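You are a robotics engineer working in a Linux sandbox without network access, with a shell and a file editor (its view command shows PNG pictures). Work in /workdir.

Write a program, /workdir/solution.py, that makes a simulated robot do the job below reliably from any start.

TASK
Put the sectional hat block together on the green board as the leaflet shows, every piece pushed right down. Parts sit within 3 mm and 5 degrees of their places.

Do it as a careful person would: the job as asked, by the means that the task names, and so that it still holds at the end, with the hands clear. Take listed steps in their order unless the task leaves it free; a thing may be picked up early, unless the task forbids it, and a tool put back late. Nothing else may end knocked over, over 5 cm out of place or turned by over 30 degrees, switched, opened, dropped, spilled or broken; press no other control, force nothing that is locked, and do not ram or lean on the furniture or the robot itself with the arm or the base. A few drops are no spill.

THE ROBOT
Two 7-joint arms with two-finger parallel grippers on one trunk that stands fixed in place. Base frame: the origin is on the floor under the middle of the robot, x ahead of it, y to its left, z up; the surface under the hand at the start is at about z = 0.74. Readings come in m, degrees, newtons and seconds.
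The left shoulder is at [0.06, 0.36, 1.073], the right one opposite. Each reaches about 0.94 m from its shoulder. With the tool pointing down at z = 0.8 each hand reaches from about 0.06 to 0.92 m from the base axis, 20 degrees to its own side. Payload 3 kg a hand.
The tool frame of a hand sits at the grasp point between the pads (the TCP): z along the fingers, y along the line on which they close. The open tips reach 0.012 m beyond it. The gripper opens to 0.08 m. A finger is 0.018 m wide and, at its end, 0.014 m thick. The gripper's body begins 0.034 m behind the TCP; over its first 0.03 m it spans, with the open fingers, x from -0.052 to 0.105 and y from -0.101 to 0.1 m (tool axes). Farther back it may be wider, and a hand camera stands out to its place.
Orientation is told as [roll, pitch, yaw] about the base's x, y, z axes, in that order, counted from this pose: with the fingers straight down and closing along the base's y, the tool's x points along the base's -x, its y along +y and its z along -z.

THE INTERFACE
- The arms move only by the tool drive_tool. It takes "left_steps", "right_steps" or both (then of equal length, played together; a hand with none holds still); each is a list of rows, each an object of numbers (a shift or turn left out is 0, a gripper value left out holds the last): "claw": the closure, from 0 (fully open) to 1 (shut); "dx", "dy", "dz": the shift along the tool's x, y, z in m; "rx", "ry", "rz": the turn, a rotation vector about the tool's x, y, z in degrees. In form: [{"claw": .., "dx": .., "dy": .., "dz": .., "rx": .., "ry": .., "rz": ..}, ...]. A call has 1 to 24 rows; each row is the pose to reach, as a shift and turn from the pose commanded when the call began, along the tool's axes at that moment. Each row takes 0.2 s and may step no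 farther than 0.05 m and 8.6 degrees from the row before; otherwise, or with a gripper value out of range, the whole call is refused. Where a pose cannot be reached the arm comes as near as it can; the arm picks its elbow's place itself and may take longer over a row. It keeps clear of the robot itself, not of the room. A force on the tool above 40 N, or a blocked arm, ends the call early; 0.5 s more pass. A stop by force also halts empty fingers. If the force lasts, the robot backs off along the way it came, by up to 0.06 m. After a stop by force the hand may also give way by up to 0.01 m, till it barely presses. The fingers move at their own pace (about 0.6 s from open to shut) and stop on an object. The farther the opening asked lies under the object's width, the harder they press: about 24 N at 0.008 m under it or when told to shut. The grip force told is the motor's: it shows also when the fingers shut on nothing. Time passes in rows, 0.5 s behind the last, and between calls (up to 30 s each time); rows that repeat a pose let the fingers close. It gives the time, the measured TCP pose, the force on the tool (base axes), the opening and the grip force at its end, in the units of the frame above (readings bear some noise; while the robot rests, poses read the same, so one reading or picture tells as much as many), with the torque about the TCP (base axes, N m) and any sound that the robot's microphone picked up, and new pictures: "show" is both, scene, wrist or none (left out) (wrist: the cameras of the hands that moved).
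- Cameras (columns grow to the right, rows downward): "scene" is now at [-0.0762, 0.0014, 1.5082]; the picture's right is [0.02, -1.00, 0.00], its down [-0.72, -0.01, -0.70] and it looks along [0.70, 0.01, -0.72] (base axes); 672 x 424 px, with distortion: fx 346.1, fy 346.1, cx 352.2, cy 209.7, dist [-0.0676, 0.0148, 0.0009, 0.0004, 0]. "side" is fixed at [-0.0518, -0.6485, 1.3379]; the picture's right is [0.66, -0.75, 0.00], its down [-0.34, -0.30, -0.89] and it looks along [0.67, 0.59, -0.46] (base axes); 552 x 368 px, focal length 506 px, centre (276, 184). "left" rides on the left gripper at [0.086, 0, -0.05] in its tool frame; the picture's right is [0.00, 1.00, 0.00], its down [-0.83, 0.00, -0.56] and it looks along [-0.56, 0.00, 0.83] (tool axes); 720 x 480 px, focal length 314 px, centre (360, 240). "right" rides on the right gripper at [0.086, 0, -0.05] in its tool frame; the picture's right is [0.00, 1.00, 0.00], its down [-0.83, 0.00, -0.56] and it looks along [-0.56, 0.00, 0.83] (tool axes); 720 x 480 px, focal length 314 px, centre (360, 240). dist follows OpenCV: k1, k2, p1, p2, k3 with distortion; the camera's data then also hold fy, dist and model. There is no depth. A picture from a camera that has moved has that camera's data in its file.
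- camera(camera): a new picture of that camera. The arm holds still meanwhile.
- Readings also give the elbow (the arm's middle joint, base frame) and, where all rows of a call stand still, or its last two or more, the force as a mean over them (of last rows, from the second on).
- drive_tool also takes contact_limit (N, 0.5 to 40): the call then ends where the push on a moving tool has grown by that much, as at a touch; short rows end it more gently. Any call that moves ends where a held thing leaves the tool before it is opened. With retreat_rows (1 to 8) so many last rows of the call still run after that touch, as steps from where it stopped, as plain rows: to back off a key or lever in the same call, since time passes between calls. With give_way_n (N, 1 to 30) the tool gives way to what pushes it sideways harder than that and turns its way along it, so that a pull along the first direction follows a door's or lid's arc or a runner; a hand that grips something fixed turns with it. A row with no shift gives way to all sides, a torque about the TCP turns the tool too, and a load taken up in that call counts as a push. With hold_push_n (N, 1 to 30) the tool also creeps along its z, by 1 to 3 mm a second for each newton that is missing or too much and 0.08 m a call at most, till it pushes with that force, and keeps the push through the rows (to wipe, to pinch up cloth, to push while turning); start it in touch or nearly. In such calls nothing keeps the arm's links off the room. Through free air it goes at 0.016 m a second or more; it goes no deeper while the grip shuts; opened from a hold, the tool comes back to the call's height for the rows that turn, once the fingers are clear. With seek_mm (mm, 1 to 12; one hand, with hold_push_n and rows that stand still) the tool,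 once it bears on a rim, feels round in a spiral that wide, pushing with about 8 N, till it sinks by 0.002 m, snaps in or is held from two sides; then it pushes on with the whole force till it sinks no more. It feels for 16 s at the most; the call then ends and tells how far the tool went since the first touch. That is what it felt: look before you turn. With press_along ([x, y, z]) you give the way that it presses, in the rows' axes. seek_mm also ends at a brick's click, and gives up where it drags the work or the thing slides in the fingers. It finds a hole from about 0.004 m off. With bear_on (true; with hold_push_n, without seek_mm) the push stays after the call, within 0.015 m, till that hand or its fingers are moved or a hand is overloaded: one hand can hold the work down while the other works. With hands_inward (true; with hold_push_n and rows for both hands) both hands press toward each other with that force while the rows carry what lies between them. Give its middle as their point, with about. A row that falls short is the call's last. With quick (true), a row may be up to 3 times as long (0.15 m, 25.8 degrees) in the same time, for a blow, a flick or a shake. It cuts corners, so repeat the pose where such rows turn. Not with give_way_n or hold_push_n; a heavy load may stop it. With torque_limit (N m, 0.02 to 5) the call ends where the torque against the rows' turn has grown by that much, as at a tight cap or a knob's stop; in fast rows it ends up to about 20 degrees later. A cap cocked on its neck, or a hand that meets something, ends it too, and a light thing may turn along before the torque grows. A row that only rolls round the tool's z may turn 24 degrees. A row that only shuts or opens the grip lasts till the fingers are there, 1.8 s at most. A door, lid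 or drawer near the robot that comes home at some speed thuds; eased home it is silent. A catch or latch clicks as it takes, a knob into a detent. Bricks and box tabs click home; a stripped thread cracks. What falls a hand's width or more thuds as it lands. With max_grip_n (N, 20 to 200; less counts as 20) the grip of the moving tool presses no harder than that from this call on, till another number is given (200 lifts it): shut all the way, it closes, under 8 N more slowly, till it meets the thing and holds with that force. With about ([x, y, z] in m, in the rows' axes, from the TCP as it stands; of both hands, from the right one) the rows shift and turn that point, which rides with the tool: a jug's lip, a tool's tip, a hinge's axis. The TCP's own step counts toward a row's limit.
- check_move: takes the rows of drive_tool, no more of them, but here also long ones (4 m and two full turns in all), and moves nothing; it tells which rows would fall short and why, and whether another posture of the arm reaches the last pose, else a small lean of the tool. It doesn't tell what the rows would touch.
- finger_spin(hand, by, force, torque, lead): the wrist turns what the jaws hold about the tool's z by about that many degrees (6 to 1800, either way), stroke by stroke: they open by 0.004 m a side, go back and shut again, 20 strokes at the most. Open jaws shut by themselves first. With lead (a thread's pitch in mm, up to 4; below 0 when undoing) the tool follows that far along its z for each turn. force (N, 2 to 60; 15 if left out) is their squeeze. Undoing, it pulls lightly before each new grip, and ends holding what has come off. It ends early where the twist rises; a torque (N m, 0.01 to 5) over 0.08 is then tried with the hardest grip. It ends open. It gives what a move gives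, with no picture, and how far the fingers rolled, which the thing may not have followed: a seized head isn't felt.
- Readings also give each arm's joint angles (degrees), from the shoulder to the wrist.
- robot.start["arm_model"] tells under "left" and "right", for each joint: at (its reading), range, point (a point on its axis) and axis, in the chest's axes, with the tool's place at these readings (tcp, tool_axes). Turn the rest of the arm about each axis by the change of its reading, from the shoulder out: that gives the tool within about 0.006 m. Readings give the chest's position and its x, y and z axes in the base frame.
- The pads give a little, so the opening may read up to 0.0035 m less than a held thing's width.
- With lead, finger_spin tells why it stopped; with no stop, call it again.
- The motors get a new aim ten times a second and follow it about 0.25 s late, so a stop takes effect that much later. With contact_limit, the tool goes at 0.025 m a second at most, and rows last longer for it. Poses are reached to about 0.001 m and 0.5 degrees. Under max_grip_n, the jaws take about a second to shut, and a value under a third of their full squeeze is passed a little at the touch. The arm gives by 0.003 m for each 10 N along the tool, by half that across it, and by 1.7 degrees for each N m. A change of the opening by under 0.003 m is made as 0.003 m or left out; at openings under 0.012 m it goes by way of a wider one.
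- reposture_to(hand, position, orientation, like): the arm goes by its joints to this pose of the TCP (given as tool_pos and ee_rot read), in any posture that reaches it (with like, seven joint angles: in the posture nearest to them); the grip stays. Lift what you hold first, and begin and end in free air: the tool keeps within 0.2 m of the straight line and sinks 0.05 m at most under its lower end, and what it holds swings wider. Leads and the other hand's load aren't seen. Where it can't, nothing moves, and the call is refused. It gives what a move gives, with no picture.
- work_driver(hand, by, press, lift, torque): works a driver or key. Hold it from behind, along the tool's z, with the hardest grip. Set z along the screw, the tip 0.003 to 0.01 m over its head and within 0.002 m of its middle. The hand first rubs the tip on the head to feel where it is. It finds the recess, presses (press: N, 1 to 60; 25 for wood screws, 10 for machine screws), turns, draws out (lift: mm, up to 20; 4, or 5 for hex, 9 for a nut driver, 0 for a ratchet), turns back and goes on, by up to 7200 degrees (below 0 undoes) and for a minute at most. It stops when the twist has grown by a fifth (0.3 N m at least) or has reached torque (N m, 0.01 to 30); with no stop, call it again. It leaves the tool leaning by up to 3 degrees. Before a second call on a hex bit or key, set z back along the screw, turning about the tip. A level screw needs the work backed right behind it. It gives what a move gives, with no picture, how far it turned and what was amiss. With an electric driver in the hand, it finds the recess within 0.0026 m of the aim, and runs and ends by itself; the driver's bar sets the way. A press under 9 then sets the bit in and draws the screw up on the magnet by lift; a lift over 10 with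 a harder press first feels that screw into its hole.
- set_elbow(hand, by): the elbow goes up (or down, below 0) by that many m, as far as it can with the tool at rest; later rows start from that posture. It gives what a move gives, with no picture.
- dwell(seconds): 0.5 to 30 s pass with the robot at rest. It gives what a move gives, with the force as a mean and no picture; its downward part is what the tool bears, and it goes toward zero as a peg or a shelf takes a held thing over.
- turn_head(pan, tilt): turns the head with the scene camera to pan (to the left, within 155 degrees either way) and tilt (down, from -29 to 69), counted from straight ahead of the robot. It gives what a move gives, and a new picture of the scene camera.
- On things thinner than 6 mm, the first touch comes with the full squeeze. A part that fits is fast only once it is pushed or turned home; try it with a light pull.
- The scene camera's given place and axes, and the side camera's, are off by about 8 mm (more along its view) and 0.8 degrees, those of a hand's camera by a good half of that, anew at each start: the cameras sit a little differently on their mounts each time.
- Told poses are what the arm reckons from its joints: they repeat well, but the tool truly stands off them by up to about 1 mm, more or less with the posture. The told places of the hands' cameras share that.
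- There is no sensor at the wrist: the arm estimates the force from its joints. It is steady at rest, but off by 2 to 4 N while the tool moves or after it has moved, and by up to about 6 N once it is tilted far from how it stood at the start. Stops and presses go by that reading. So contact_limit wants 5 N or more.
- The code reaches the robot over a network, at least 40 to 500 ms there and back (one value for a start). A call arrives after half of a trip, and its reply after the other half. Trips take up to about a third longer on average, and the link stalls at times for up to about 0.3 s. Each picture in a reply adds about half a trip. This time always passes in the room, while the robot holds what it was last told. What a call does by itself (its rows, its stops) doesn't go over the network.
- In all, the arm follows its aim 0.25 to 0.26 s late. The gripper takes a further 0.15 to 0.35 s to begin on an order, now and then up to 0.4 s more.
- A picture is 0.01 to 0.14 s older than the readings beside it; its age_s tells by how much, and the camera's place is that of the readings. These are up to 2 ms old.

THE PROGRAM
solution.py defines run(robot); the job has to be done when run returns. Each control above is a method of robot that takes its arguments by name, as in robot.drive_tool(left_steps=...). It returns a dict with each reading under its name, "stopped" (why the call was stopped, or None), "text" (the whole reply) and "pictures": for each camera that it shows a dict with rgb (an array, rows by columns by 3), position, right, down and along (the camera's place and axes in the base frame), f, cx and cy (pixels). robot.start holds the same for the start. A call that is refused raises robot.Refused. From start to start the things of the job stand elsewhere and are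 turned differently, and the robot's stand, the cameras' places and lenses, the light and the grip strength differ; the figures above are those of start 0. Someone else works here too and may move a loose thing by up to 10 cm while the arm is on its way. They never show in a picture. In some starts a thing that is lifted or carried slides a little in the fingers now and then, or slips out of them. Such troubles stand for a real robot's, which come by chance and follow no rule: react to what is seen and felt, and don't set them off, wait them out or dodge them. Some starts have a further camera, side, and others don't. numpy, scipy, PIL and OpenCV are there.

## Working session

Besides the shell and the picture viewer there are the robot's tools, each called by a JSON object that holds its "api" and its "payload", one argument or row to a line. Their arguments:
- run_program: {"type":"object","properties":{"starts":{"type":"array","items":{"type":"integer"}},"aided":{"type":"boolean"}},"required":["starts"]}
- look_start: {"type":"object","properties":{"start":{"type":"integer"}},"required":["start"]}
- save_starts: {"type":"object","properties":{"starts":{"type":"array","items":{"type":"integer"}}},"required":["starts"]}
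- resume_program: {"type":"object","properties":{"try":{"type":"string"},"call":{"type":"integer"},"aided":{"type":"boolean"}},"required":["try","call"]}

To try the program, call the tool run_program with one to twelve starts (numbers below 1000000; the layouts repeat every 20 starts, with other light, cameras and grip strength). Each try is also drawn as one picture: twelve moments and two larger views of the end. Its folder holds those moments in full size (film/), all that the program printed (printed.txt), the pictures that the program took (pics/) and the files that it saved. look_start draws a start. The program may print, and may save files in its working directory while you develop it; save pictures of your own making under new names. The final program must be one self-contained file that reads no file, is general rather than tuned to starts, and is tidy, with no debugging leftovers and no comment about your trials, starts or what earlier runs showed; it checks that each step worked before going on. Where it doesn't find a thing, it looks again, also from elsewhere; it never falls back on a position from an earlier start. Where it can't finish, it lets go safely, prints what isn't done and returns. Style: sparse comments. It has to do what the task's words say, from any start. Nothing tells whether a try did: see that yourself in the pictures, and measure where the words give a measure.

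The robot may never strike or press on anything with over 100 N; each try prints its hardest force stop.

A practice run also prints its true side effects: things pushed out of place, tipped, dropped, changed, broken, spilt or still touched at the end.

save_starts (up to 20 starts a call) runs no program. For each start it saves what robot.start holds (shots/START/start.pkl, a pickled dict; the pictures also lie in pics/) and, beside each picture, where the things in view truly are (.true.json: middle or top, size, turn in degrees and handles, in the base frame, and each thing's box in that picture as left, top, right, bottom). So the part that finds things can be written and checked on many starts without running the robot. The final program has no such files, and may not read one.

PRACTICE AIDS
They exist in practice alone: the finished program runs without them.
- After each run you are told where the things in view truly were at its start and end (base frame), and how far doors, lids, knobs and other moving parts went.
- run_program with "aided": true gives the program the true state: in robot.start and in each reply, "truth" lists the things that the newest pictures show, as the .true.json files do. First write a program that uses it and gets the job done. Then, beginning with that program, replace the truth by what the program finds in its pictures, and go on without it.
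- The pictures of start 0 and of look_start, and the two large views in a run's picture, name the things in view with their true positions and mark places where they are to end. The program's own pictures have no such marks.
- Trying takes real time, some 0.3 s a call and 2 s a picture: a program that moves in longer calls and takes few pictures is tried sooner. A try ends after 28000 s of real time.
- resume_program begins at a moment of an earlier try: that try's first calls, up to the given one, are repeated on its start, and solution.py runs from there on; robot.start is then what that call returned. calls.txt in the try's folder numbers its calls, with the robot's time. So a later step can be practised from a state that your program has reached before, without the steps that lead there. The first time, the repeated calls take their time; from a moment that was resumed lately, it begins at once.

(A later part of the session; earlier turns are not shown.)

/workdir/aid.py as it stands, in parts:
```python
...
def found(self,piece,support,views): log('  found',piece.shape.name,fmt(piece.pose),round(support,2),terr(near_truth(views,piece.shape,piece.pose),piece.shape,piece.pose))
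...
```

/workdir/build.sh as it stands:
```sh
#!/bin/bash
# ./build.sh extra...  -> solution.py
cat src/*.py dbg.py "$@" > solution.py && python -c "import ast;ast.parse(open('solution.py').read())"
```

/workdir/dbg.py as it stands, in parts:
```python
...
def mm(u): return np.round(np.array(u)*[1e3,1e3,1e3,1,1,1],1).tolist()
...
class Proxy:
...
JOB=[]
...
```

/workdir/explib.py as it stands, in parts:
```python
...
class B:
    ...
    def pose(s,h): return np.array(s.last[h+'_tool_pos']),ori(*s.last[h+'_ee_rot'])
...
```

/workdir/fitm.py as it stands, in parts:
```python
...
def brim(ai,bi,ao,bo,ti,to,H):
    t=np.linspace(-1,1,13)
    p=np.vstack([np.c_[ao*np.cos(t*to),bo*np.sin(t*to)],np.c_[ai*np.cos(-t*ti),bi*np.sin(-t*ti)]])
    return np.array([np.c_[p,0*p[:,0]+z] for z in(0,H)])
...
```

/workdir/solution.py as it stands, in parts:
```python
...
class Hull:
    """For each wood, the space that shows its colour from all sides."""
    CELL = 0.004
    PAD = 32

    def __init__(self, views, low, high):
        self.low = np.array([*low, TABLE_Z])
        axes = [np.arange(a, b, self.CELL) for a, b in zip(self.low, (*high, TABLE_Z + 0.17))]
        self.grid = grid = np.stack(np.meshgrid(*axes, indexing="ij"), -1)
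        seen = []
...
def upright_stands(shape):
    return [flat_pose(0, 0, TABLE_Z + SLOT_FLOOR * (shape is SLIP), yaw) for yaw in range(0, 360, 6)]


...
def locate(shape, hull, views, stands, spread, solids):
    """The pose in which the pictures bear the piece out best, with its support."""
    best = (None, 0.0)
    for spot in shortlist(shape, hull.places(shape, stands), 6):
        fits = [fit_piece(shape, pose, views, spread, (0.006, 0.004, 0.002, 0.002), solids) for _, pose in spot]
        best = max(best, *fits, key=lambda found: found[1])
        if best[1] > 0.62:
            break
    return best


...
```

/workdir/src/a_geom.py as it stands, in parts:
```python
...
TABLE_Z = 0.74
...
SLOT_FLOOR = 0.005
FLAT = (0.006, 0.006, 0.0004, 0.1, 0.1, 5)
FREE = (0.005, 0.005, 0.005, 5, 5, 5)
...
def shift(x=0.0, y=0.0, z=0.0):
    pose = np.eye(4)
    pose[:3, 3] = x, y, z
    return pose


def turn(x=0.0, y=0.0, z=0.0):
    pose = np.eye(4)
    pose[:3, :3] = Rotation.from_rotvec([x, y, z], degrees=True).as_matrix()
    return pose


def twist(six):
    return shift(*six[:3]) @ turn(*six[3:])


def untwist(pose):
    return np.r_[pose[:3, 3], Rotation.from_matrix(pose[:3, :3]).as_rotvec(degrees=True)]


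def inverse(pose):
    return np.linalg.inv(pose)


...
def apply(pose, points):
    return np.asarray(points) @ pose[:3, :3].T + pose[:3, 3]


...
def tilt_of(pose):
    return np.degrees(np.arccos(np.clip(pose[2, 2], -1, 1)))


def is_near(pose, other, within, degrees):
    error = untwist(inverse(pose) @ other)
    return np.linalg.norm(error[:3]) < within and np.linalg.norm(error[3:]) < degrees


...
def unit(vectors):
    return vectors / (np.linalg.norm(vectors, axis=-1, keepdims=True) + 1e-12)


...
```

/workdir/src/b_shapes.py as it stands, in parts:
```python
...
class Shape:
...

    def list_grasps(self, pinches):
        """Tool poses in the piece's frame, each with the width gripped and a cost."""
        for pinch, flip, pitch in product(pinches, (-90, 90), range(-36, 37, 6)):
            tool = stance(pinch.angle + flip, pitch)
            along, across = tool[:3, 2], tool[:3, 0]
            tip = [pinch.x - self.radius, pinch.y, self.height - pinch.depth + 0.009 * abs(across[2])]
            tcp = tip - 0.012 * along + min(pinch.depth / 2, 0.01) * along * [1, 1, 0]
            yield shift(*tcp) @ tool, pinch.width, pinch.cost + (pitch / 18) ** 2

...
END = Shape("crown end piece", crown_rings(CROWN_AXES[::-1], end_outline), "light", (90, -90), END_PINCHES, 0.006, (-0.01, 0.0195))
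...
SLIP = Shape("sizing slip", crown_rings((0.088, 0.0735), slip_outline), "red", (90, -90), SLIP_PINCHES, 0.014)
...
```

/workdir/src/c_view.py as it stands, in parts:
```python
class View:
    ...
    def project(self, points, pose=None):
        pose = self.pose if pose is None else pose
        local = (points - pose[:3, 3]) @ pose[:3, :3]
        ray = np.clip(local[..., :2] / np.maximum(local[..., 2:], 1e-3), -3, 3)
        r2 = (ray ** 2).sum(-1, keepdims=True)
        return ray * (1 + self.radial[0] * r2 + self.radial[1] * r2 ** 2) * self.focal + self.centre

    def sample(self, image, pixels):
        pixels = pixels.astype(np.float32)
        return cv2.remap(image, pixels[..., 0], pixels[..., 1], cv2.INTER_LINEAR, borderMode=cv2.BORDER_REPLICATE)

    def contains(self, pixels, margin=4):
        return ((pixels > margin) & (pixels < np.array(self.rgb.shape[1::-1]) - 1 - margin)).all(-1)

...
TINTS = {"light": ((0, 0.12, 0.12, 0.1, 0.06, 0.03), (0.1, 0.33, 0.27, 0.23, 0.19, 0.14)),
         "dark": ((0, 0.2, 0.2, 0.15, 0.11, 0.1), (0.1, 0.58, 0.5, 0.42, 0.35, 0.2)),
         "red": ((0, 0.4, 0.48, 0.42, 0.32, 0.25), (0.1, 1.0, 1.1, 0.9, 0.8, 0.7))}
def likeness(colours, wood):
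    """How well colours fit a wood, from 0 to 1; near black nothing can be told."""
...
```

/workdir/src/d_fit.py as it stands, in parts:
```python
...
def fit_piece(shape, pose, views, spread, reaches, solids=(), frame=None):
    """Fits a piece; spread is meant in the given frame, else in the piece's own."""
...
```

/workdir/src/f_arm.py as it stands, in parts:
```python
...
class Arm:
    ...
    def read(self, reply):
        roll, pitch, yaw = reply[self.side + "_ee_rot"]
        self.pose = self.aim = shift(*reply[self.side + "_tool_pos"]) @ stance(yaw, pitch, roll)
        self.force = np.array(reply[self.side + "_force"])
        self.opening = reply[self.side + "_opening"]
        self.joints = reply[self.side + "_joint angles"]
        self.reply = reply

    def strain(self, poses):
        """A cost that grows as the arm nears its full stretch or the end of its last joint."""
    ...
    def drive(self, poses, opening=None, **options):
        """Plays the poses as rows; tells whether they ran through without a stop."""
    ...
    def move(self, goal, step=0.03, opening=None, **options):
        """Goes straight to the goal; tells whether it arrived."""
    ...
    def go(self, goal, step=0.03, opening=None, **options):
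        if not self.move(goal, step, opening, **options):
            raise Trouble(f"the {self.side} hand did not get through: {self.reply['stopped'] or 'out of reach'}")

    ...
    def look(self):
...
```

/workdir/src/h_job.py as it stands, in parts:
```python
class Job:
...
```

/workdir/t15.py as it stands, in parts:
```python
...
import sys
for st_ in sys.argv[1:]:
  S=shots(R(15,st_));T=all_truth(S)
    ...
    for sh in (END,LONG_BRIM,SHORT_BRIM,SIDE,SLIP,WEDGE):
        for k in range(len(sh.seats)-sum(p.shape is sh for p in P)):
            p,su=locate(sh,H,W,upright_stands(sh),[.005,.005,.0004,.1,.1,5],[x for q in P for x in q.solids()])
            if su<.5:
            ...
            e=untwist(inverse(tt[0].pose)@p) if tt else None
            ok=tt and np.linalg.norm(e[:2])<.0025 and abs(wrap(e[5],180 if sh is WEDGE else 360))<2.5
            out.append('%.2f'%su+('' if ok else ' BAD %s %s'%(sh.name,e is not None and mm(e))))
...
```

View /workdir/tmp/m.png

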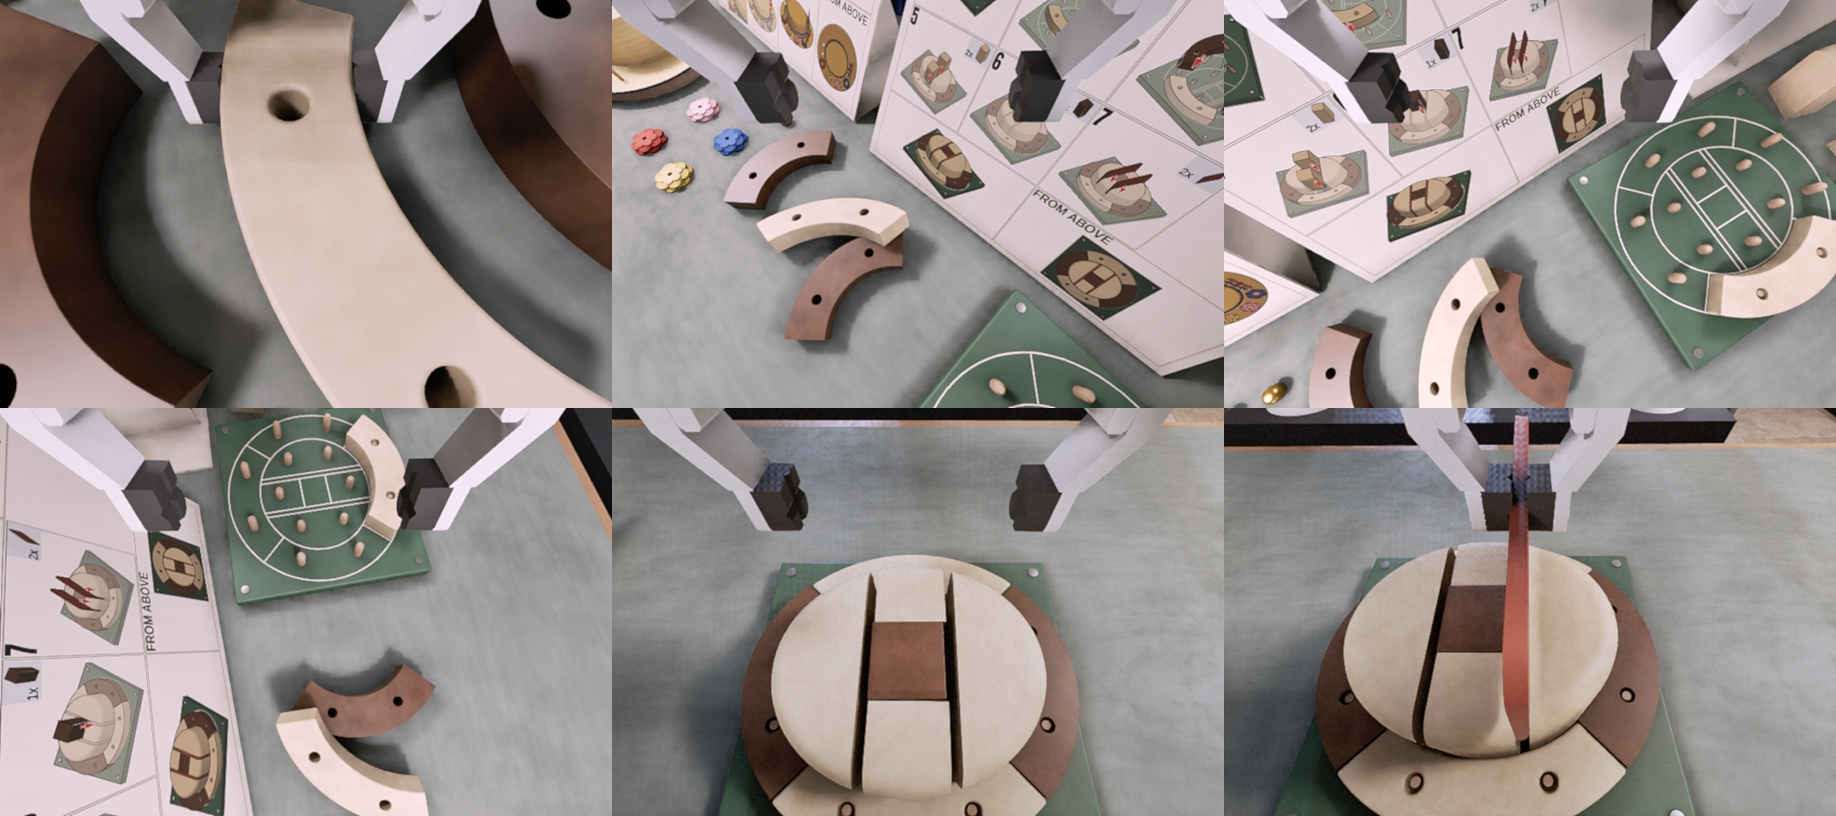

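```bash
cd /workdir && grep -h "SLID" runs/016_start{2,4,5,7,8}/log.txt | cut -c1-150; grep -c TROUBLE runs/016_start{7,8}/log.txt; grep -h "stop:" runs/016_start{7,8}/log.txt | cut -c1-120; sed -n '82,88p' runs/016_start4/calls.txt | cut -c1-200; grep -E "^(8[2-7]) " runs/016_start4/joints.txt;  sed -n '239,244p' runs/016_start5/calls.txt | cut -c1-200;grep -E "^(239|24[0-3]) " runs/016_start5/joints.txt; grep -h "^\[.*==" runs/016_start{7,8}/log.txt | cut -c1-120; cat runs/016_start5/printed.txt | head
```

```text
[142]   held [0.2, -0.1, 0.7, 0.4, -0.4, -0.5] 0.38 [-4.2, 0.1, 2.0, 0.3, 1.6, -3.0] 0.68 SLID
[314]   held [0.0, -0.0, 0.3, 0.1, -0.2, -0.0] 0.67 [1.0, -0.0, -0.3, 0.2, -2.1, -0.0] 0.77 SLID
runs/016_start7/log.txt:1
runs/016_start8/log.txt:0
[91]    stop: stopped in row 3 (left hand): the force on the tool changed by as much as was asked; the commanded pose no
[317]    stop: stopped in row 14 (right hand): the force on the tool changed by as much as was asked; the commanded pose
82 178.3 s drive_tool
83 178.5 s camera
84 179.8 s drive_tool
85 181.0 s set_elbow
86 183.1 s drive_tool
87 185.2 s drive_tool
88 189.5 s drive_tool
82 drive l [640, 344, 758] [0, 18, -24] [22, 44, -20, 104, 11, 52, -26] el [327, 282, 1245]
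84 drive l [640, 343, 806] [0, 18, -24] [24, 39, -23, 105, 10, 56, -27] el [308, 283, 1271]
85 set_e l [640, 343, 806] [0, 18, -24] [17, 37, -15, 105, 4, 56, -23] el [310, 305, 1276]
86 drive l [651, 205, 806] [0, 18, -53] [25, 40, -9, 99, -6, 56, -32] el [307, 259, 1262]
87 drive l [651, 206, 870] [0, 18, -54] [25, 34, -9, 100, -6, 62, -32] el [285, 269, 1292]
239 423.4 s drive_tool
240 424.8 s drive_tool
241 425.0 s camera
242 426.5 s drive_tool
239 drive r [680, -281, 819] [0, 0, 1] [16, 34, -9, 110, 8, 36, 1] el [300, -306, 1288]
240 drive r [680, -281, 819] [0, 0, 1] [16, 34, -9, 110, 8, 36, 1] el [300, -306, 1288]
242 drive r [680, -282, 871] [0, 0, 1] [16, 29, -9, 110, 7, 42, 2] el [278, -311, 1312]
[48] == long brim piece seat 180 left cost 0.5 G [10.0, -11.0, 16.0] yaw 85 pitch 0 from (676.5 214.1 740.0) yaw 88.0 ti
[74] == long brim piece seat 0 left cost 4.8 G [3.0, 44.0, 18.0] yaw -70 pitch -18 from (689.7 378.5 739.9) yaw 89.7 til
[104] == short brim piece seat -90 left cost 0.6 G [11.0, -19.0, 16.0] yaw -103 pitch 0 from (646.5 479.9 739.9) yaw 104
[121] == short brim piece seat -90 left cost 0.6 G [11.0, -19.0, 16.0] yaw -103 pitch 0 from (716.2 424.6 739.8) yaw 114
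[147] == short brim piece seat 90 left cost 1.5 G [13.0, 0.0, 25.0] yaw -90 pitch 0 from (689.5 298.2 740.0) yaw 89.6 ti
[171] == crown end piece seat 90 right cost 0.0 G [0.0, 0.0, 52.0] yaw 90 pitch 0 from (659.5 -261.1 740.2) yaw -92.2 t
[199] == crown end piece seat -90 left cost 0.0 G [0.0, 0.0, 52.0] yaw -90 pitch 0 from (552.8 -147.7 740.2) yaw 64.7 ti
[227] == crown side piece seat 180 right cost 0.0 G [2.0, 0.0, 52.0] yaw -90 pitch 0 from (746.1 -394.9 740.0) yaw 101.7
[253] == crown side piece seat 0 right cost 0.1 G [2.0, -0.0, 53.0] yaw 90 pitch -6 from (734.2 -163.2 740.0) yaw -5.8 t
[277] == crown wedge seat 0 right cost 2.3 G [0.0, 0.0, 77.0] yaw 0 pitch 0 from (782.5 -241.3 739.9) yaw 0.2 til
[301] == sizing slip seat 90 right cost 2.4 G [0.0, 0.0, 76.0] yaw 90 pitch 0 from (608.7 -405.1 745.3) yaw -61.1 t
[331] == sizing slip seat -90 right cost 2.5 G [-0.0, -1.0, 77.0] yaw 90 pitch -6 from (591.2 -373.9 745.3) yaw -61.1 t
[47] == long brim piece seat 180 left cost 0.4 G [10.0, -11.0, 17.0] yaw 85 pitch 6 from (576.7 219.4 740.0) yaw 90.4 ti
[73] == long brim piece seat 0 left cost 4.8 G [-2.0, 53.0, 18.0] yaw -64 pitch -12 from (572.3 393.8 739.9) yaw 91.5 ti
[98] == short brim piece seat 90 left cost 1.6 G [8.0, 29.0, 17.0] yaw -70 pitch -6 from (489.9 488.7 740.0) yaw 82.4 ti
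[122] == short brim piece seat -90 left cost 2.2 G [12.0, 10.0, 26.0] yaw -83 pitch -6 from (590.2 299.6 740.0) yaw 89.8
[147] == crown end piece seat 90 right cost 0.0 G [0.0, 0.0, 52.0] yaw 90 pitch 0 from (558.6 -289.3 740.1) yaw -89.4 t
[175] == crown end piece seat -90 left cost 0.0 G [0.0, 0.0, 52.0] yaw -90 pitch 0 from (558.1 -186.7 739.9) yaw 115.6 t
[203] == crown side piece seat 0 right cost 0.0 G [2.0, 0.0, 52.0] yaw 90 pitch 0 from (627.6 -391.3 740.0) yaw -52.1 t
[229] == crown side piece seat 180 right cost 5.8 G [-0.0, 0.0, 79.0] yaw 0 pitch 0 from (680.3 -205.9 739.9) yaw -11.0 
[255] == crown wedge seat 0 right cost 2.3 G [0.0, 0.0, 77.0] yaw 0 pitch 0 from (679.5 -302.3 739.9) yaw -7.0 ti
[280] == sizing slip seat -90 right cost 2.4 G [0.0, 0.0, 76.0] yaw 90 pitch 0 from (483.6 -423.3 745.2) yaw -90.8 t
[305] == sizing slip seat 90 right cost 2.4 G [0.0, 0.0, 76.0] yaw 90 pitch 0 from (484.3 -387.6 745.2) yaw -90.9 t
```

```bash
cd /workdir
cat > exp7.py <<'E'
def run(robot):
    robot=Proxy(robot)
    side='left' if robot.start['left_opening']<.07 else 'right'
    robot.start['arm_model']={s:{'point':[[.06,.36,0]]} for s in ('left','right')}
    robot.start['pictures']=robot.camera(camera=side)['pictures']
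    arm=Arm(robot,side)
    def tell():
        r=robot.camera(camera=side)
        print(r['time_s'],r[side+'_tool_pos'],r[side+'_opening'],r[side+'_gripper_force'],r[side+'_force'],r[side+'_ft_torque'],[(t['centre'],t['yaw'],t['tilt']) for t in r['truth'] if np.linalg.norm(np.array(t['centre'])-arm.pose[:3,3])<.085])
    tell()
    for k in range(7):
        arm.drive([shift(z=.006)@arm.aim,shift(z=.012)@arm.aim]);tell()
    if side=='left':
        for k in range(3):
            arm.move(shift(y=-.04)@arm.aim@turn(z=10));tell()
E
./build.sh exp7.py
```

```text
(no output)
```

{"api": "resume_program", "payload": {
  "try": "016_start5",
  "call": 241,
  "aided": true
}}

```text
start 5: the program crashed; ended at 426 s after 2 calls; force stops 0; side effects: hb side0 is still touched; picture: runs/017_start5/film.png
truly, at the start (base frame, m): long brim piece middle [0.612, 0.115, 0.752], turned 0.0 degrees; short brim piece middle [0.59, 0.2, 0.752], turned 90.0 degrees; crown end piece middle [0.523, -0.281, 0.777], turned -105.0 degrees; crown side piece middle [0.681, -0.281, 0.777], turned -89.0 degrees; sizing slip middle [0.528, -0.509, 0.782], turned -104.0 degrees; long brim piece middle [0.59, 0.28, 0.752], turned 0.0 degrees; short brim piece middle [0.518, 0.371, 0.752], turned 90.0 degrees; crown end piece middle [0.54, -0.395, 0.777], turned -87.0 degrees; crown side piece middle [0.677, -0.476, 0.777], turned -76.0 degrees; sizing slip middle [0.52, -0.544, 0.782], turned -104.0 degrees; crown wedge middle [0.672, -0.378, 0.777], turned -178.0 degrees; slip holder middle [0.524, -0.526, 0.751], turned -104.0 degrees; leaflet middle [0.831, 0.107, 0.873], turned -89.0 degrees; leaflet middle [0.826, -0.37, 0.873], turned 90.0 degrees
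truly, at the end (base frame, m): long brim piece middle [0.677, -0.08, 0.77], turned -90.0 degrees; short brim piece middle [0.592, -0.178, 0.77], turned -90.0 degrees; crown end piece middle [0.592, -0.139, 0.795], turned -90.0 degrees; crown side piece middle [0.68, -0.281, 0.778], turned -89.0 degrees; sizing slip middle [0.528, -0.509, 0.782], turned -104.0 degrees; long brim piece middle [0.507, -0.08, 0.77], turned 90.0 degrees; short brim piece middle [0.592, 0.017, 0.77], turned 90.0 degrees; crown end piece middle [0.592, -0.021, 0.795], turned 90.0 degrees; crown side piece middle [0.638, -0.08, 0.795], turned -91.0 degrees; sizing slip middle [0.52, -0.544, 0.782], turned -104.0 degrees; crown wedge middle [0.672, -0.378, 0.777], turned -178.0 degrees; leaflet middle [0.826, -0.37, 0.873], turned 90.0 degrees; slip holder middle [0.524, -0.526, 0.751], turned -104.0 degrees; yellow felt flower middle [0.505, 0.48, 0.746], turned -67.0 degrees; red felt flower middle [0.505, 0.565, 0.746], turned -90.0 degrees; blue felt flower middle [0.59, 0.48, 0.746], turned -21.0 degrees
Traceback (most recent call last):
  File "solution.py", line 1255, in run
    tell()
    ~~~~^^
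  File "solution.py", line 1254, in tell
    print(r['time_s'],r[side+'_tool_pos'],r[side+'_opening'],r[side+'_gripper_force'],r[side+'_force'],r[side+'_ft_torque'],[(t['centre'],t['yaw'],t['tilt']) for t in r['truth'] if np.linalg.norm(np.array(t['centre'])-arm.pose[:3,3])<.085])
          ~^^^^^^^^^^
KeyError: 'time_s'
```

{"api": "resume_program", "payload": {
  "try": "016_start4",
  "call": 83,
  "aided": true
}}

```text
start 4: the program crashed; ended at 179 s after 2 calls; force stops 0; side effects: hb long1 is still touched; picture: runs/018_start4/film.png
truly, at the start (base frame, m): long brim piece middle [0.609, 0.163, 0.752], turned 0.0 degrees; short brim piece middle [0.59, 0.25, 0.752], turned 90.0 degrees; crown end piece middle [0.515, -0.246, 0.777], turned -92.0 degrees; crown side piece middle [0.662, -0.228, 0.777], turned -105.0 degrees; sizing slip middle [0.542, -0.437, 0.782], turned -114.0 degrees; long brim piece middle [0.586, 0.342, 0.752], turned 2.0 degrees; short brim piece middle [0.621, 0.431, 0.752], turned 87.0 degrees; crown end piece middle [0.524, -0.329, 0.777], turned -96.0 degrees; crown side piece middle [0.671, -0.445, 0.777], turned -91.0 degrees; sizing slip middle [0.527, -0.47, 0.782], turned -114.0 degrees; crown wedge middle [0.662, -0.365, 0.777], turned 16.0 degrees; slip holder middle [0.534, -0.454, 0.751], turned -114.0 degrees; leaflet middle [0.835, 0.17, 0.873], turned -86.0 degrees; leaflet middle [0.826, -0.32, 0.873], turned 90.0 degrees
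truly, at the end (base frame, m): long brim piece middle [0.507, -0.03, 0.77], turned 90.0 degrees; short brim piece middle [0.59, 0.25, 0.752], turned 90.0 degrees; crown end piece middle [0.515, -0.246, 0.777], turned -92.0 degrees; crown side piece middle [0.662, -0.228, 0.777], turned -105.0 degrees; sizing slip middle [0.542, -0.437, 0.782], turned -114.0 degrees; long brim piece middle [0.586, 0.343, 0.752], turned 3.0 degrees; short brim piece middle [0.621, 0.431, 0.752], turned 87.0 degrees; crown end piece middle [0.524, -0.329, 0.777], turned -96.0 degrees; crown side piece middle [0.671, -0.445, 0.777], turned -91.0 degrees; sizing slip middle [0.527, -0.47, 0.782], turned -114.0 degrees; crown wedge middle [0.662, -0.365, 0.777], turned 16.0 degrees; gilt press button middle [0.67, 0.505, 0.747], turned -90.0 degrees; blue felt flower middle [0.59, 0.53, 0.746], turned -21.0 degrees; gilt press button middle [0.67, 0.555, 0.747], turned -90.0 degrees; yellow felt flower middle [0.505, 0.53, 0.746], turned -67.0 degrees; gilt press button middle [0.67, 0.605, 0.747], turned -90.0 degrees
Traceback (most recent call last):
  File "solution.py", line 1255, in run
    tell()
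    ~~~~^^
  File "solution.py", line 1254, in tell
    print(r['time_s'],r[side+'_tool_pos'],r[side+'_opening'],r[side+'_gripper_force'],r[side+'_force'],r[side+'_ft_torque'],[(t['centre'],t['yaw'],t['tilt']) for t in r['truth'] if np.linalg.norm(np.array(t['centre'])-arm.pose[:3,3])<.085])
          ~^^^^^^^^^^
KeyError: 'time_s'
```

```bash
cd /workdir && cat > exp7.py <<'E'
def run(robot):
    r0=robot.dwell(seconds=.5)
    robot=Proxy(robot);robot.start=r0
    side='left' if r0['left_opening']<.07 else 'right'
    robot.start['arm_model']={s:{'point':[[.06,.36,0]]} for s in ('left','right')}
    robot.start['pictures']=robot.camera(camera=side)['pictures']
    arm=Arm(robot,side)
    def tell():
        T=robot.camera(camera=side)['truth'];r=arm.reply
        print(r['time_s'],r[side+'_tool_pos'],r[side+'_opening'],r[side+'_gripper_force'],r[side+'_force'],r[side+'_ft_torque'],[(t['centre'],t['yaw'],t['tilt']) for t in T if np.linalg.norm(np.array(t['centre'])-arm.pose[:3,3])<.075],(r['stopped'] or '')[:60])
    tell()
    for k in range(4 if side=='left' else 6):
        arm.drive([shift(z=.006)@arm.aim,shift(z=.012)@arm.aim]);tell()
    if side=='left':
        for k in range(4):
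            arm.move(shift(y=-.04)@arm.aim@turn(z=10));tell()
E
./build.sh exp7.py
```

```text
(no output)
```

{"api": "resume_program", "payload": {
  "try": "016_start5",
  "call": 241,
  "aided": true
}}

```text
start 5: the program ran to its end; ended at 434 s after 15 calls; force stops 0; side effects: none; picture: runs/019_start5/film.png
truly, at the start (base frame, m): long brim piece middle [0.612, 0.115, 0.752], turned 0.0 degrees; short brim piece middle [0.59, 0.2, 0.752], turned 90.0 degrees; crown end piece middle [0.523, -0.281, 0.777], turned -105.0 degrees; crown side piece middle [0.681, -0.281, 0.777], turned -89.0 degrees; sizing slip middle [0.528, -0.509, 0.782], turned -104.0 degrees; long brim piece middle [0.59, 0.28, 0.752], turned 0.0 degrees; short brim piece middle [0.518, 0.371, 0.752], turned 90.0 degrees; crown end piece middle [0.54, -0.395, 0.777], turned -87.0 degrees; crown side piece middle [0.677, -0.476, 0.777], turned -76.0 degrees; sizing slip middle [0.52, -0.544, 0.782], turned -104.0 degrees; crown wedge middle [0.672, -0.378, 0.777], turned -178.0 degrees; slip holder middle [0.524, -0.526, 0.751], turned -104.0 degrees; leaflet middle [0.831, 0.107, 0.873], turned -89.0 degrees; leaflet middle [0.826, -0.37, 0.873], turned 90.0 degrees
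truly, at the end (base frame, m): long brim piece middle [0.677, -0.08, 0.77], turned -90.0 degrees; short brim piece middle [0.592, -0.178, 0.77], turned -90.0 degrees; crown end piece middle [0.592, -0.139, 0.795], turned -90.0 degrees; crown side piece middle [0.68, -0.284, 0.777], turned -89.0 degrees; sizing slip middle [0.528, -0.509, 0.782], turned -104.0 degrees; long brim piece middle [0.507, -0.08, 0.77], turned 90.0 degrees; short brim piece middle [0.592, 0.017, 0.77], turned 90.0 degrees; crown end piece middle [0.592, -0.021, 0.795], turned 90.0 degrees; crown side piece middle [0.638, -0.08, 0.795], turned -91.0 degrees; sizing slip middle [0.52, -0.544, 0.782], turned -104.0 degrees; crown wedge middle [0.672, -0.378, 0.777], turned -178.0 degrees; leaflet middle [0.826, -0.37, 0.873], turned 90.0 degrees; yellow felt flower middle [0.505, 0.48, 0.746], turned -67.0 degrees; slip holder middle [0.524, -0.526, 0.751], turned -104.0 degrees; red felt flower middle [0.505, 0.565, 0.746], turned -90.0 degrees; blue felt flower middle [0.59, 0.48, 0.746], turned -21.0 degrees
426.2 [0.6799, -0.2814, 0.8191] 0.0455 25.1 [-0.4, -0.1, -1.2] [0.03, 0.02, 0.14] [([0.68, -0.281, 0.778], -89.0, 0)] 
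427.8 [0.6797, -0.2812, 0.8313] 0.0461 0.1 [0.4, -0.5, -1.5] [-0.03, 0.02, -0.1] [([0.68, -0.283, 0.778], -89.0, 1)] 
428.6 [0.6797, -0.2814, 0.8326] 0.0 19.2 [0.1, -0.9, -1.7] [-0.04, -0.02, -0.04] [([0.68, -0.284, 0.777], -89.0, 0)] stopped in row 1 (right hand): the held thing left the tool;
429.9 [0.6794, -0.2812, 0.8452] 0.0 19.8 [-0.6, -0.3, -0.7] [0.02, -0.06, -0.06] [([0.68, -0.284, 0.777], -89.0, 0)] 
431.3 [0.6797, -0.2815, 0.8566] 0.0 19.9 [-0.2, 0.0, 0.6] [0.11, -0.01, -0.16] [] 
432.7 [0.6794, -0.2813, 0.8692] 0.0 20.3 [-0.5, 1.4, -1.0] [-0.14, 0.04, -0.26] [] 
434.0 [0.6791, -0.2812, 0.8807] 0.0 19.4 [-1.2, 1.4, -1.9] [-0.11, 0.08, -0.13] []
```

{"api": "resume_program", "payload": {
  "try": "016_start4",
  "call": 83,
  "aided": true
}}

```text
start 4: the program ran to its end; ended at 193 s after 19 calls; force stops 0; side effects: none; picture: runs/020_start4/film.png
truly, at the start (base frame, m): long brim piece middle [0.609, 0.163, 0.752], turned 0.0 degrees; short brim piece middle [0.59, 0.25, 0.752], turned 90.0 degrees; crown end piece middle [0.515, -0.246, 0.777], turned -92.0 degrees; crown side piece middle [0.662, -0.228, 0.777], turned -105.0 degrees; sizing slip middle [0.542, -0.437, 0.782], turned -114.0 degrees; long brim piece middle [0.586, 0.342, 0.752], turned 2.0 degrees; short brim piece middle [0.621, 0.431, 0.752], turned 87.0 degrees; crown end piece middle [0.524, -0.329, 0.777], turned -96.0 degrees; crown side piece middle [0.671, -0.445, 0.777], turned -91.0 degrees; sizing slip middle [0.527, -0.47, 0.782], turned -114.0 degrees; crown wedge middle [0.662, -0.365, 0.777], turned 16.0 degrees; slip holder middle [0.534, -0.454, 0.751], turned -114.0 degrees; leaflet middle [0.835, 0.17, 0.873], turned -86.0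 degrees; leaflet middle [0.826, -0.32, 0.873], turned 90.0 degrees
truly, at the end (base frame, m): long brim piece middle [0.507, -0.03, 0.77], turned 90.0 degrees; short brim piece middle [0.59, 0.249, 0.752], turned 90.0 degrees; crown end piece middle [0.515, -0.246, 0.777], turned -92.0 degrees; crown side piece middle [0.662, -0.228, 0.777], turned -105.0 degrees; sizing slip middle [0.542, -0.437, 0.782], turned -114.0 degrees; long brim piece middle [0.624, 0.318, 0.752], turned -19.0 degrees; short brim piece middle [0.621, 0.431, 0.752], turned 87.0 degrees; crown end piece middle [0.524, -0.329, 0.777], turned -96.0 degrees; crown side piece middle [0.671, -0.445, 0.777], turned -91.0 degrees; sizing slip middle [0.527, -0.47, 0.782], turned -114.0 degrees; crown wedge middle [0.662, -0.365, 0.777], turned 16.0 degrees; leaflet middle [0.835, 0.17, 0.873], turned -86.0 degrees; slip holder middle [0.534, -0.454, 0.751], turned -114.0 degrees; gilt press button middle [0.67, 0.505, 0.747], turned -90.0 degrees; blue felt flower middle [0.59, 0.53, 0.746], turned -21.0 degrees; yellow felt flower middle [0.505, 0.53, 0.746], turned -67.0 degrees
179.9 [0.6394, 0.3435, 0.7575] 0.0411 23.0 [0.7, 0.4, 0.6] [0.01, 0.02, 0.12] [([0.586, 0.343, 0.752], 3.0, 0)] 
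181.7 [0.6392, 0.3429, 0.7695] 0.0411 22.7 [0.3, -0.3, -2.1] [0.14, -0.01, -0.03] [([0.586, 0.343, 0.764], 2.0, 0)] 
183.2 [0.6398, 0.3432, 0.7817] 0.0411 22.9 [0.5, -0.4, -2.6] [0.04, 0.11, -0.01] [([0.586, 0.343, 0.776], 2.0, 0)] 
184.7 [0.6399, 0.3436, 0.7932] 0.0411 22.8 [0.4, -0.7, -2.9] [0.19, 0.09, -0.07] [([0.586, 0.343, 0.788], 2.0, 0)] 
186.1 [0.6398, 0.3437, 0.8054] 0.0411 23.0 [1.0, -0.4, -2.3] [0.03, 0.08, 0.02] [([0.586, 0.343, 0.8], 2.0, 0)] 
187.6 [0.6397, 0.3035, 0.8053] 0.0411 23.2 [0.9, 1.5, -3.4] [0.05, 0.28, 0.14] [([0.587, 0.312, 0.8], -7.0, 3)] 
189.3 [0.6404, 0.2634, 0.8063] 0.0079 4.1 [0.9, 2.1, -0.3] [0.06, 0.26, 0.22] [([0.618, 0.312, 0.763], -29.0, 22)] stopped in row 2 (left hand): the held thing left the tool; 
190.8 [0.6398, 0.2239, 0.8057] 0.0 17.7 [0.0, 1.8, -2.4] [-0.1, 0.21, 0.22] [] 
192.4 [0.6401, 0.1832, 0.8058] 0.0 18.5 [0.4, 1.2, -1.7] [-0.04, 0.13, 0.06] []
```

```bash
cd /workdir
cat > src/e_find.py <<'E'


class Hull:
    """For each wood, the space that shows its colour from all sides."""
    CELL = 0.004

    def __init__(self, views, low, high):
        self.low = np.array([*low, TABLE_Z - self.CELL])
        axes = [np.arange(a, b, self.CELL) for a, b in zip(self.low, (*high, TABLE_Z + 0.2))]
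        self.grid, seen = np.stack(np.meshgrid(*axes, indexing="ij"), -1), []
        for view in views:
            colours = cv2.GaussianBlur(view.rgb, (0, 0), 1.0)
            woods = np.stack([likeness(colours, wood) for wood in TINTS], -1)
            # A piece of another wood may be in front, so that counts for a little.
            woods = np.maximum(woods, 0.4 * woods.max(-1, keepdims=True)).astype(np.float32)
            woods[view.fingers > 0] = np.nan
            pixels = view.project(self.grid.reshape(len(self.grid), -1, 3))
            seen.append(np.where(view.contains(pixels, 1)[..., None], view.sample(woods, pixels), np.nan))
        self.filled = np.nan_to_num(np.sort(seen, 0)[:3].mean(0)).reshape(*self.grid.shape[:3], -1)
        self.filled[:, :, 0] = 0

    def erase(self, piece):
        near = np.linalg.norm(self.grid - apply(piece.pose, piece.shape.core), axis=-1) < 0.11
        near[near] = piece.shape.contains(apply(inverse(piece.pose), self.grid[near]), 0.004)
        self.filled[near] = 0

    def score(self, shape, poses, count):
        """High where the piece's surface is in the hull and its surroundings are not."""
        some = slice(None, None, len(shape.points) // count + 1)
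        points, normals = shape.points[some], unit(shape.faces[some].sum(1))
        shells = np.vstack([points - 0.002 * normals, points + 0.008 * normals])
        cells = (poses[:, :3, :3] @ shells.T + (poses[:, :3, 3] - self.low)[..., None]) / self.CELL + 0.5
        index = np.ravel_multi_index(tuple(cells.astype(int).swapaxes(0, 1)), self.grid.shape[:3], "clip")
        inside, outside = self.filled[..., list(TINTS).index(shape.wood)].ravel()[index].reshape(len(poses), 2, -1).mean(2).T
        return inside - 0.6 * outside

    def climb(self, shape, poses, freedom, rng):
        """Improves each pose by random steps; gives the scores and poses, the best first."""
        core = shift(*shape.core)
        for size in np.geomspace(1.5, 0.25, 10):
            steps = rng.normal(size=(16, 6)) * freedom * size * [1, 1, 1, 1.5, 1.5, 1.5]
            steps = np.array([np.eye(4)] + [core @ twist(step) @ inverse(core) for step in steps])
            tries = poses[:, None] @ steps
            scores = self.score(shape, tries.reshape(-1, 4, 4), 100).reshape(len(poses), -1)
            poses = tries[np.arange(len(poses)), scores.argmax(1)]
        order = np.argsort(-scores.max(1))
        return scores.max(1)[order], poses[order]

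    def places(self, shape, tumbled):
        """Spots where the piece may be, each with the clearly different poses that it may have there."""
        rng, count = np.random.default_rng(0), 40000 if tumbled else 15000
        filled = self.filled[..., list(TINTS).index(shape.wood)] > 0.6
        height = TABLE_Z + SLOT_FLOOR * (shape is SLIP) + shape.core[2]
        cores = self.grid[filled & (tumbled or np.abs(self.grid[..., 2] - height) < 0.6 * self.CELL)]
        if not len(cores):
            return []
        cores, turns = rng.choice(cores, count), rng.normal(size=(count, 4))
        if tumbled:
            turns[::2, :2] *= 0.25
        else:
            turns[:, :2], cores[:, 2] = 0, height
        poses = np.tile(np.eye(4), (count, 1, 1))
        poses[:, :3, :3], poses[:, :3, 3] = Rotation.from_quat(turns).as_matrix(), cores
        poses = poses @ shift(*-shape.core)
        freedom = np.multiply(FREE, [1] * 6 if tumbled else [1, 1, 0, 0, 0, 1])
        order = np.argsort(-self.score(shape, poses, 50))
        cells = (cores[order, :2] / 0.04).round()
        best = np.concatenate([order[(cells == cell).all(1)][:25] for cell in np.unique(cells[:300], axis=0)])
        spots = []
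        for score, pose in zip(*self.climb(shape, poses[best], freedom, rng)):
            core = apply(pose, shape.core)
            if score > 0.35 and len(spots) < 5 and all(np.linalg.norm(core - other) > 0.025 for other, _ in spots):
                twins = [pose @ shift(*shape.core) @ turn(*angles) @ shift(*-shape.core)
                         for angles in Rotation.create_group("O" if tumbled else "C4").as_rotvec(degrees=True)]
                scores, twins = self.climb(shape, np.array([pose] + twins), freedom / 2, rng)
                kept = []
                for twin in twins[scores > scores[0] - 0.13]:
                    if len(kept) < 10 and not any(is_near(twin, other, 1, 30) for other in kept):
                        kept.append(twin)
                spots.append((core, kept))
        return [poses for _, poses in spots]


def locate(shape, hull, views, tumbled, solids):
    """The pose in which the pictures bear the piece out best, with its support."""
    best = (None, 0.0)
    for poses in hull.places(shape, tumbled):
        fits = [fit_piece(shape, pose, views, FREE if tumbled else FLAT, (0.008, 0.005, 0.003, 0.002, 0.002), solids)
                for pose in poses]
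        best = max(best, *fits, key=lambda found: found[1])
        if best[1] > 0.62:
            break
    return best
E
python - <<'E'
s=open('/workdir/src/b_shapes.py').read()
s=s.replace('''    def list_grasps(''','''    def contains(self, points, margin):
        return np.any([(points @ planes[:, :3].T + planes[:, 3] < margin).all(-1) for planes in self.solids], 0)

    def list_grasps(''')
open('/workdir/src/b_shapes.py','w').write(s)
s=open('/workdir/t15.py').read()
s=s.replace("locate(sh,H,W,upright_stands(sh),[.005,.005,.0004,.1,.1,5],","locate(sh,H,W,TUM,").replace("for st_ in sys.argv[1:]:","TUM=sys.argv[1]=='t'\nfor st_ in sys.argv[2:]:").replace("for k in range(len(sh.seats)-sum(p.shape is sh for p in P)):","for k in range(len(sh.seats)-sum(p.shape is sh for p in P) if not TUM or ('brim' in sh.name)==(sg>0) else 0):")
s=s.replace("ok=tt and np.linalg.norm(e[:2])<.0025 and","ok=tt and np.linalg.norm(e[:2])<.003 and tilt_of(p)<3 and")
open('/workdir/t15.py','w').write(s)
E
export OMP_NUM_THREADS=1 OPENBLAS_NUM_THREADS=1; python t15.py u 20 22 24 26 27 29 30 33 34 35 37 39 > tmp/a.txt & python t15.py t 20 22 24 26 34 39 > tmp/b.txt; wait; cat tmp/a.txt tmp/b.txt
```

```text
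20 11 0.86 0.84 0.77 0.80 0.85 0.90 0.84 0.77 0.70 0.72 0.68 t 11.8
22 11 0.81 0.79 0.73 0.68 0.83 0.85 0.77 0.85 0.66 0.59 0.66 t 13.0
24 11 0.82 0.79 0.79 0.74 0.84 0.86 0.78 0.72 0.66 0.69 0.71 t 14.2
26 11 0.86 0.88 0.82 0.79 0.81 0.70 0.66 0.70 0.64 0.60 0.60 t 12.8
27 11 0.86 0.88 0.79 0.73 0.89 0.88 0.86 0.72 0.68 0.66 0.66 t 12.7
29 11 0.77 0.80 0.70 0.62 0.88 0.87 0.76 0.71 0.67 0.78 0.72 t 11.8
30 11 0.75 0.77 0.74 0.71 0.83 0.91 0.84 0.80 0.63 0.63 0.73 t 14.5
33 11 0.81 0.75 0.72 0.67 0.94 0.94 0.78 0.79 0.67 0.65 0.67 t 14.2
34 11 0.84 0.85 0.79 0.78 0.76 0.82 0.73 0.68 0.57 0.61 0.65 t 14.6
35 11 0.87 0.87 0.76 0.79 [no crown wed 0.25] 0.90 0.96 0.83 0.80 0.67 0.69 0.78 t 13.2
37 11 0.82 0.84 0.73 0.69 0.81 0.89 0.76 0.77 0.66 0.69 0.75 t 10.7
39 11 0.85 0.87 0.82 0.72 0.85 0.89 0.76 0.62 0.66 0.68 0.66 t 12.0
20 10 0.89 BAD long brim piece False 0.89 BAD long brim piece False 0.80 BAD short brim piece False 0.84 BAD short brim piece False 0.88 0.90 0.84 0.78 0.71 0.72 [no crown wed 0.43] t 16.8
22 11 0.87 BAD long brim piece False 0.86 BAD long brim piece False 0.79 BAD short brim piece False 0.76 BAD short brim piece False 0.87 0.86 0.86 0.70 BAD crown side piece [-1.4, -0.6, -1.1, 2.4, -0.7, 179.5] 0.68 0.59 0.67 t 16.7
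24 9 0.85 BAD long brim piece False [no long brim 0.38] 0.83 BAD short brim piece False 0.79 BAD short brim piece False 0.87 0.89 0.81 [no crown sid 0.46] 0.68 0.71 0.71 t 21.5
26 9 0.92 BAD long brim piece False 0.89 BAD long brim piece False 0.88 BAD short brim piece False 0.84 BAD short brim piece False 0.83 0.72 0.67 [no crown sid 0.44] 0.65 0.64 BAD sizing slip [3.4, 0.6, 0.8, -0.0, -2.6, -0.2] [no crown wed 0.42] t 21.3
34 11 0.90 BAD long brim piece False 0.91 BAD long brim piece False 0.85 BAD short brim piece False 0.84 BAD short brim piece False 0.78 0.83 0.73 0.69 0.61 0.64 BAD sizing slip [3.7, 1.4, -1.0, 0.2, -1.9, 0.0] 0.67 t 15.7
39 11 0.88 BAD long brim piece False 0.91 BAD long brim piece False 0.87 BAD short brim piece False 0.77 BAD short brim piece False 0.87 0.92 0.76 0.63 0.68 0.70 0.67 t 15.3
```

```bash
cd /workdir && cat > exp8.py <<'E'
def run(robot):
    robot=Proxy(robot);job=Job(robot);JOB.append(job)
    L,Rr=job.arms
    for arm in job.arms:
        arm.go(shift(z=max(0, 1.04 - arm.pose[2, 3])) @ arm.pose);arm.go(arm.rest)
    def frame(z,y,p):
        T=np.eye(4);T[:3,2]=z;T[:3,1]=y;T[:3,0]=np.cross(y,z);T[:3,3]=p;return T
    # slip frame: x normal, y along, z up. A (right) edge pinch, B (left) face pinch
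    for va,vb in ((.045,-.03),(.045,0),(.03,0)):
      for flip in (1,-1):
        gA=frame([1,0,0],[0,0,flip],[-.009,va*flip,.0375]);gB=frame([0,0,-1],[flip,0,0],[0,vb*flip,.076])
        if gA[1,0]*flip>0: gA=gA@turn(z=180)
        if gB[1,0]*flip<0: gB=gB@turn(z=180)
        P=shift(.42,0,.93)@turn(x=-45)@turn(z=90)
        A,B=P@gA,P@gB
        print(va,vb,flip,'A',Rr.angles(A).round(),Rr.strain(A),'B',L.angles(B).round(),L.strain(B))
        ok=[L.move(L.rest),Rr.move(A,opening=.075),L.move(B@shift(z=-.08),opening=.018),L.move(B,.005,contact_limit=12)]
        print(ok,mm(untwist(inverse(A)@Rr.pose)),mm(untwist(inverse(B)@L.pose)),Rr.joints,L.joints,L.force)
        L.look();Rr.look()
        L.move(B@shift(z=-.08));L.move(L.rest);Rr.move(Rr.rest)
E
./build.sh exp8.py
```

```text
(no output)
```

{"api": "run_program", "payload": {
  "starts": [0]
}}

```text
start 0: the program ran to its end; ended at 180 s after 71 calls; force stops 0; side effects: none; picture: runs/021_start0/film.png
truly, at the start (base frame, m): long brim piece middle [0.616, 0.214, 0.752], turned -2.0 degrees; short brim piece middle [0.69, 0.3, 0.752], turned 90.0 degrees; crown end piece middle [0.602, -0.195, 0.777], turned -95.0 degrees; crown side piece middle [0.723, -0.164, 0.777], turned -88.0 degrees; sizing slip middle [0.64, -0.362, 0.782], turned -90.0 degrees; long brim piece middle [0.69, 0.38, 0.752], turned 0.0 degrees; short brim piece middle [0.713, 0.47, 0.752], turned 95.0 degrees; crown end piece middle [0.628, -0.292, 0.777], turned -81.0 degrees; crown side piece middle [0.769, -0.34, 0.777], turned -111.0 degrees; sizing slip middle [0.64, -0.398, 0.782], turned -90.0 degrees; crown wedge middle [0.656, -0.471, 0.777], turned 7.0 degrees; slip holder middle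 [0.64, -0.38, 0.751], turned -90.0 degrees; leaflet middle [0.938, 0.209, 0.873], turned -89.0 degrees
truly, at the end (base frame, m): long brim piece middle [0.616, 0.214, 0.752], turned -2.0 degrees; short brim piece middle [0.69, 0.3, 0.752], turned 90.0 degrees; crown end piece middle [0.602, -0.195, 0.777], turned -95.0 degrees; crown side piece middle [0.723, -0.164, 0.777], turned -88.0 degrees; sizing slip middle [0.64, -0.362, 0.782], turned -90.0 degrees; long brim piece middle [0.69, 0.38, 0.752], turned 0.0 degrees; short brim piece middle [0.713, 0.47, 0.752], turned 95.0 degrees; crown end piece middle [0.628, -0.292, 0.777], turned -81.0 degrees; crown side piece middle [0.769, -0.34, 0.777], turned -111.0 degrees; sizing slip middle [0.64, -0.398, 0.782], turned -90.0 degrees; crown wedge middle [0.656, -0.471, 0.777], turned 7.0 degrees; yellow felt flower middle [0.605, 0.58, 0.746], turned -67.0 degrees; slip holder middle [0.64, -0.38, 0.751], turned -90.0 degrees; red felt flower middle [0.605, 0.665, 0.746], turned -90.0 degrees; blue felt flower middle [0.69, 0.58, 0.746], turned -21.0 degrees
0.045 -0.03 1 A [180.   0. -45.] 0.0 B [ -0.   0. -45.] 0.0
[True, True, True, True] [-0.5, -0.0, -0.3, -0.1, -0.1, -0.0] [-0.1, -0.1, 0.1, 0.2, 0.2, -0.1] [129.3, -45.9, -99.2, 150.7, -59.0, 3.6, -102.8] [39.8, -5.6, -8.6, 144.7, 72.3, 38.9, -27.5] [-2.1 -3.6  2. ]
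0.045 -0.03 -1 A [ 0.  0. 45.] 0.0 B [-180.    0.   45.] 0.0
[True, True, True, True] [0.5, 0.6, 0.3, 0.0, 0.2, -0.1] [0.4, -0.2, -0.7, -0.2, 0.1, 0.1] [101.6, 11.9, -65.0, 134.7, 85.3, 43.6, -29.1] [108.5, -58.8, -89.6, 156.5, -56.7, 17.9, -114.5] [-1.2 -2.2  1.6]
0.045 0 1 A [180.   0. -45.] 0.0 B [  0.   0. -45.] 0.0
[True, True, True, True] [-0.7, 0.4, 0.5, -0.2, 0.1, -0.1] [0.1, 0.0, -0.4, 0.0, -0.0, -0.0] [129.5, -46.8, -99.5, 150.1, -63.0, 4.5, -99.7] [104.3, -30.8, -70.1, 154.3, 37.5, 14.5, -4.1] [-0.7 -2.5  4.7]
0.045 0 -1 A [ 0.  0. 45.] 0.0 B [-180.    0.   45.] 0.0
[True, True, True, True] [0.1, -0.5, 0.9, -0.0, 0.0, 0.1] [-0.2, -0.1, 0.3, 0.0, 0.1, -0.0] [106.4, 14.9, -70.5, 134.6, 87.4, 46.4, -29.3] [111.1, -59.4, -91.0, 152.2, -53.1, 19.6, -118.6] [-1.  -1.7  2.7]
0.03 0 1 A [180.   0. -45.] 0.0 B [  0.   0. -45.] 0.0
[True, True, True, False] [-0.2, 0.2, -0.1, -0.2, -0.1, -0.3] [-0.7, -0.1, -22.5, 0.6, -0.0, -0.0] [129.5, -48.7, -99.6, 148.5, -59.1, 6.5, -104.6] [94.9, -30.5, -62.8, 154.9, 38.5, 18.9, -4.8] [-0.7 -2.   0.8]
0.03 0 -1 A [ 0.  0. 45.] 0.0 B [-180.    0.   45.] 0.0
[True, True, True, False] [1.7, 0.8, 0.9, -0.1, 0.6, -0.1] [0.7, 0.6, -22.8, -0.8, 0.4, -0.1] [107.0, 9.3, -68.5, 136.9, 85.1, 41.4, -29.2] [106.1, -61.9, -87.4, 153.6, -50.9, 22.7, -120.9] [-4.3  0.9  3.9]
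```

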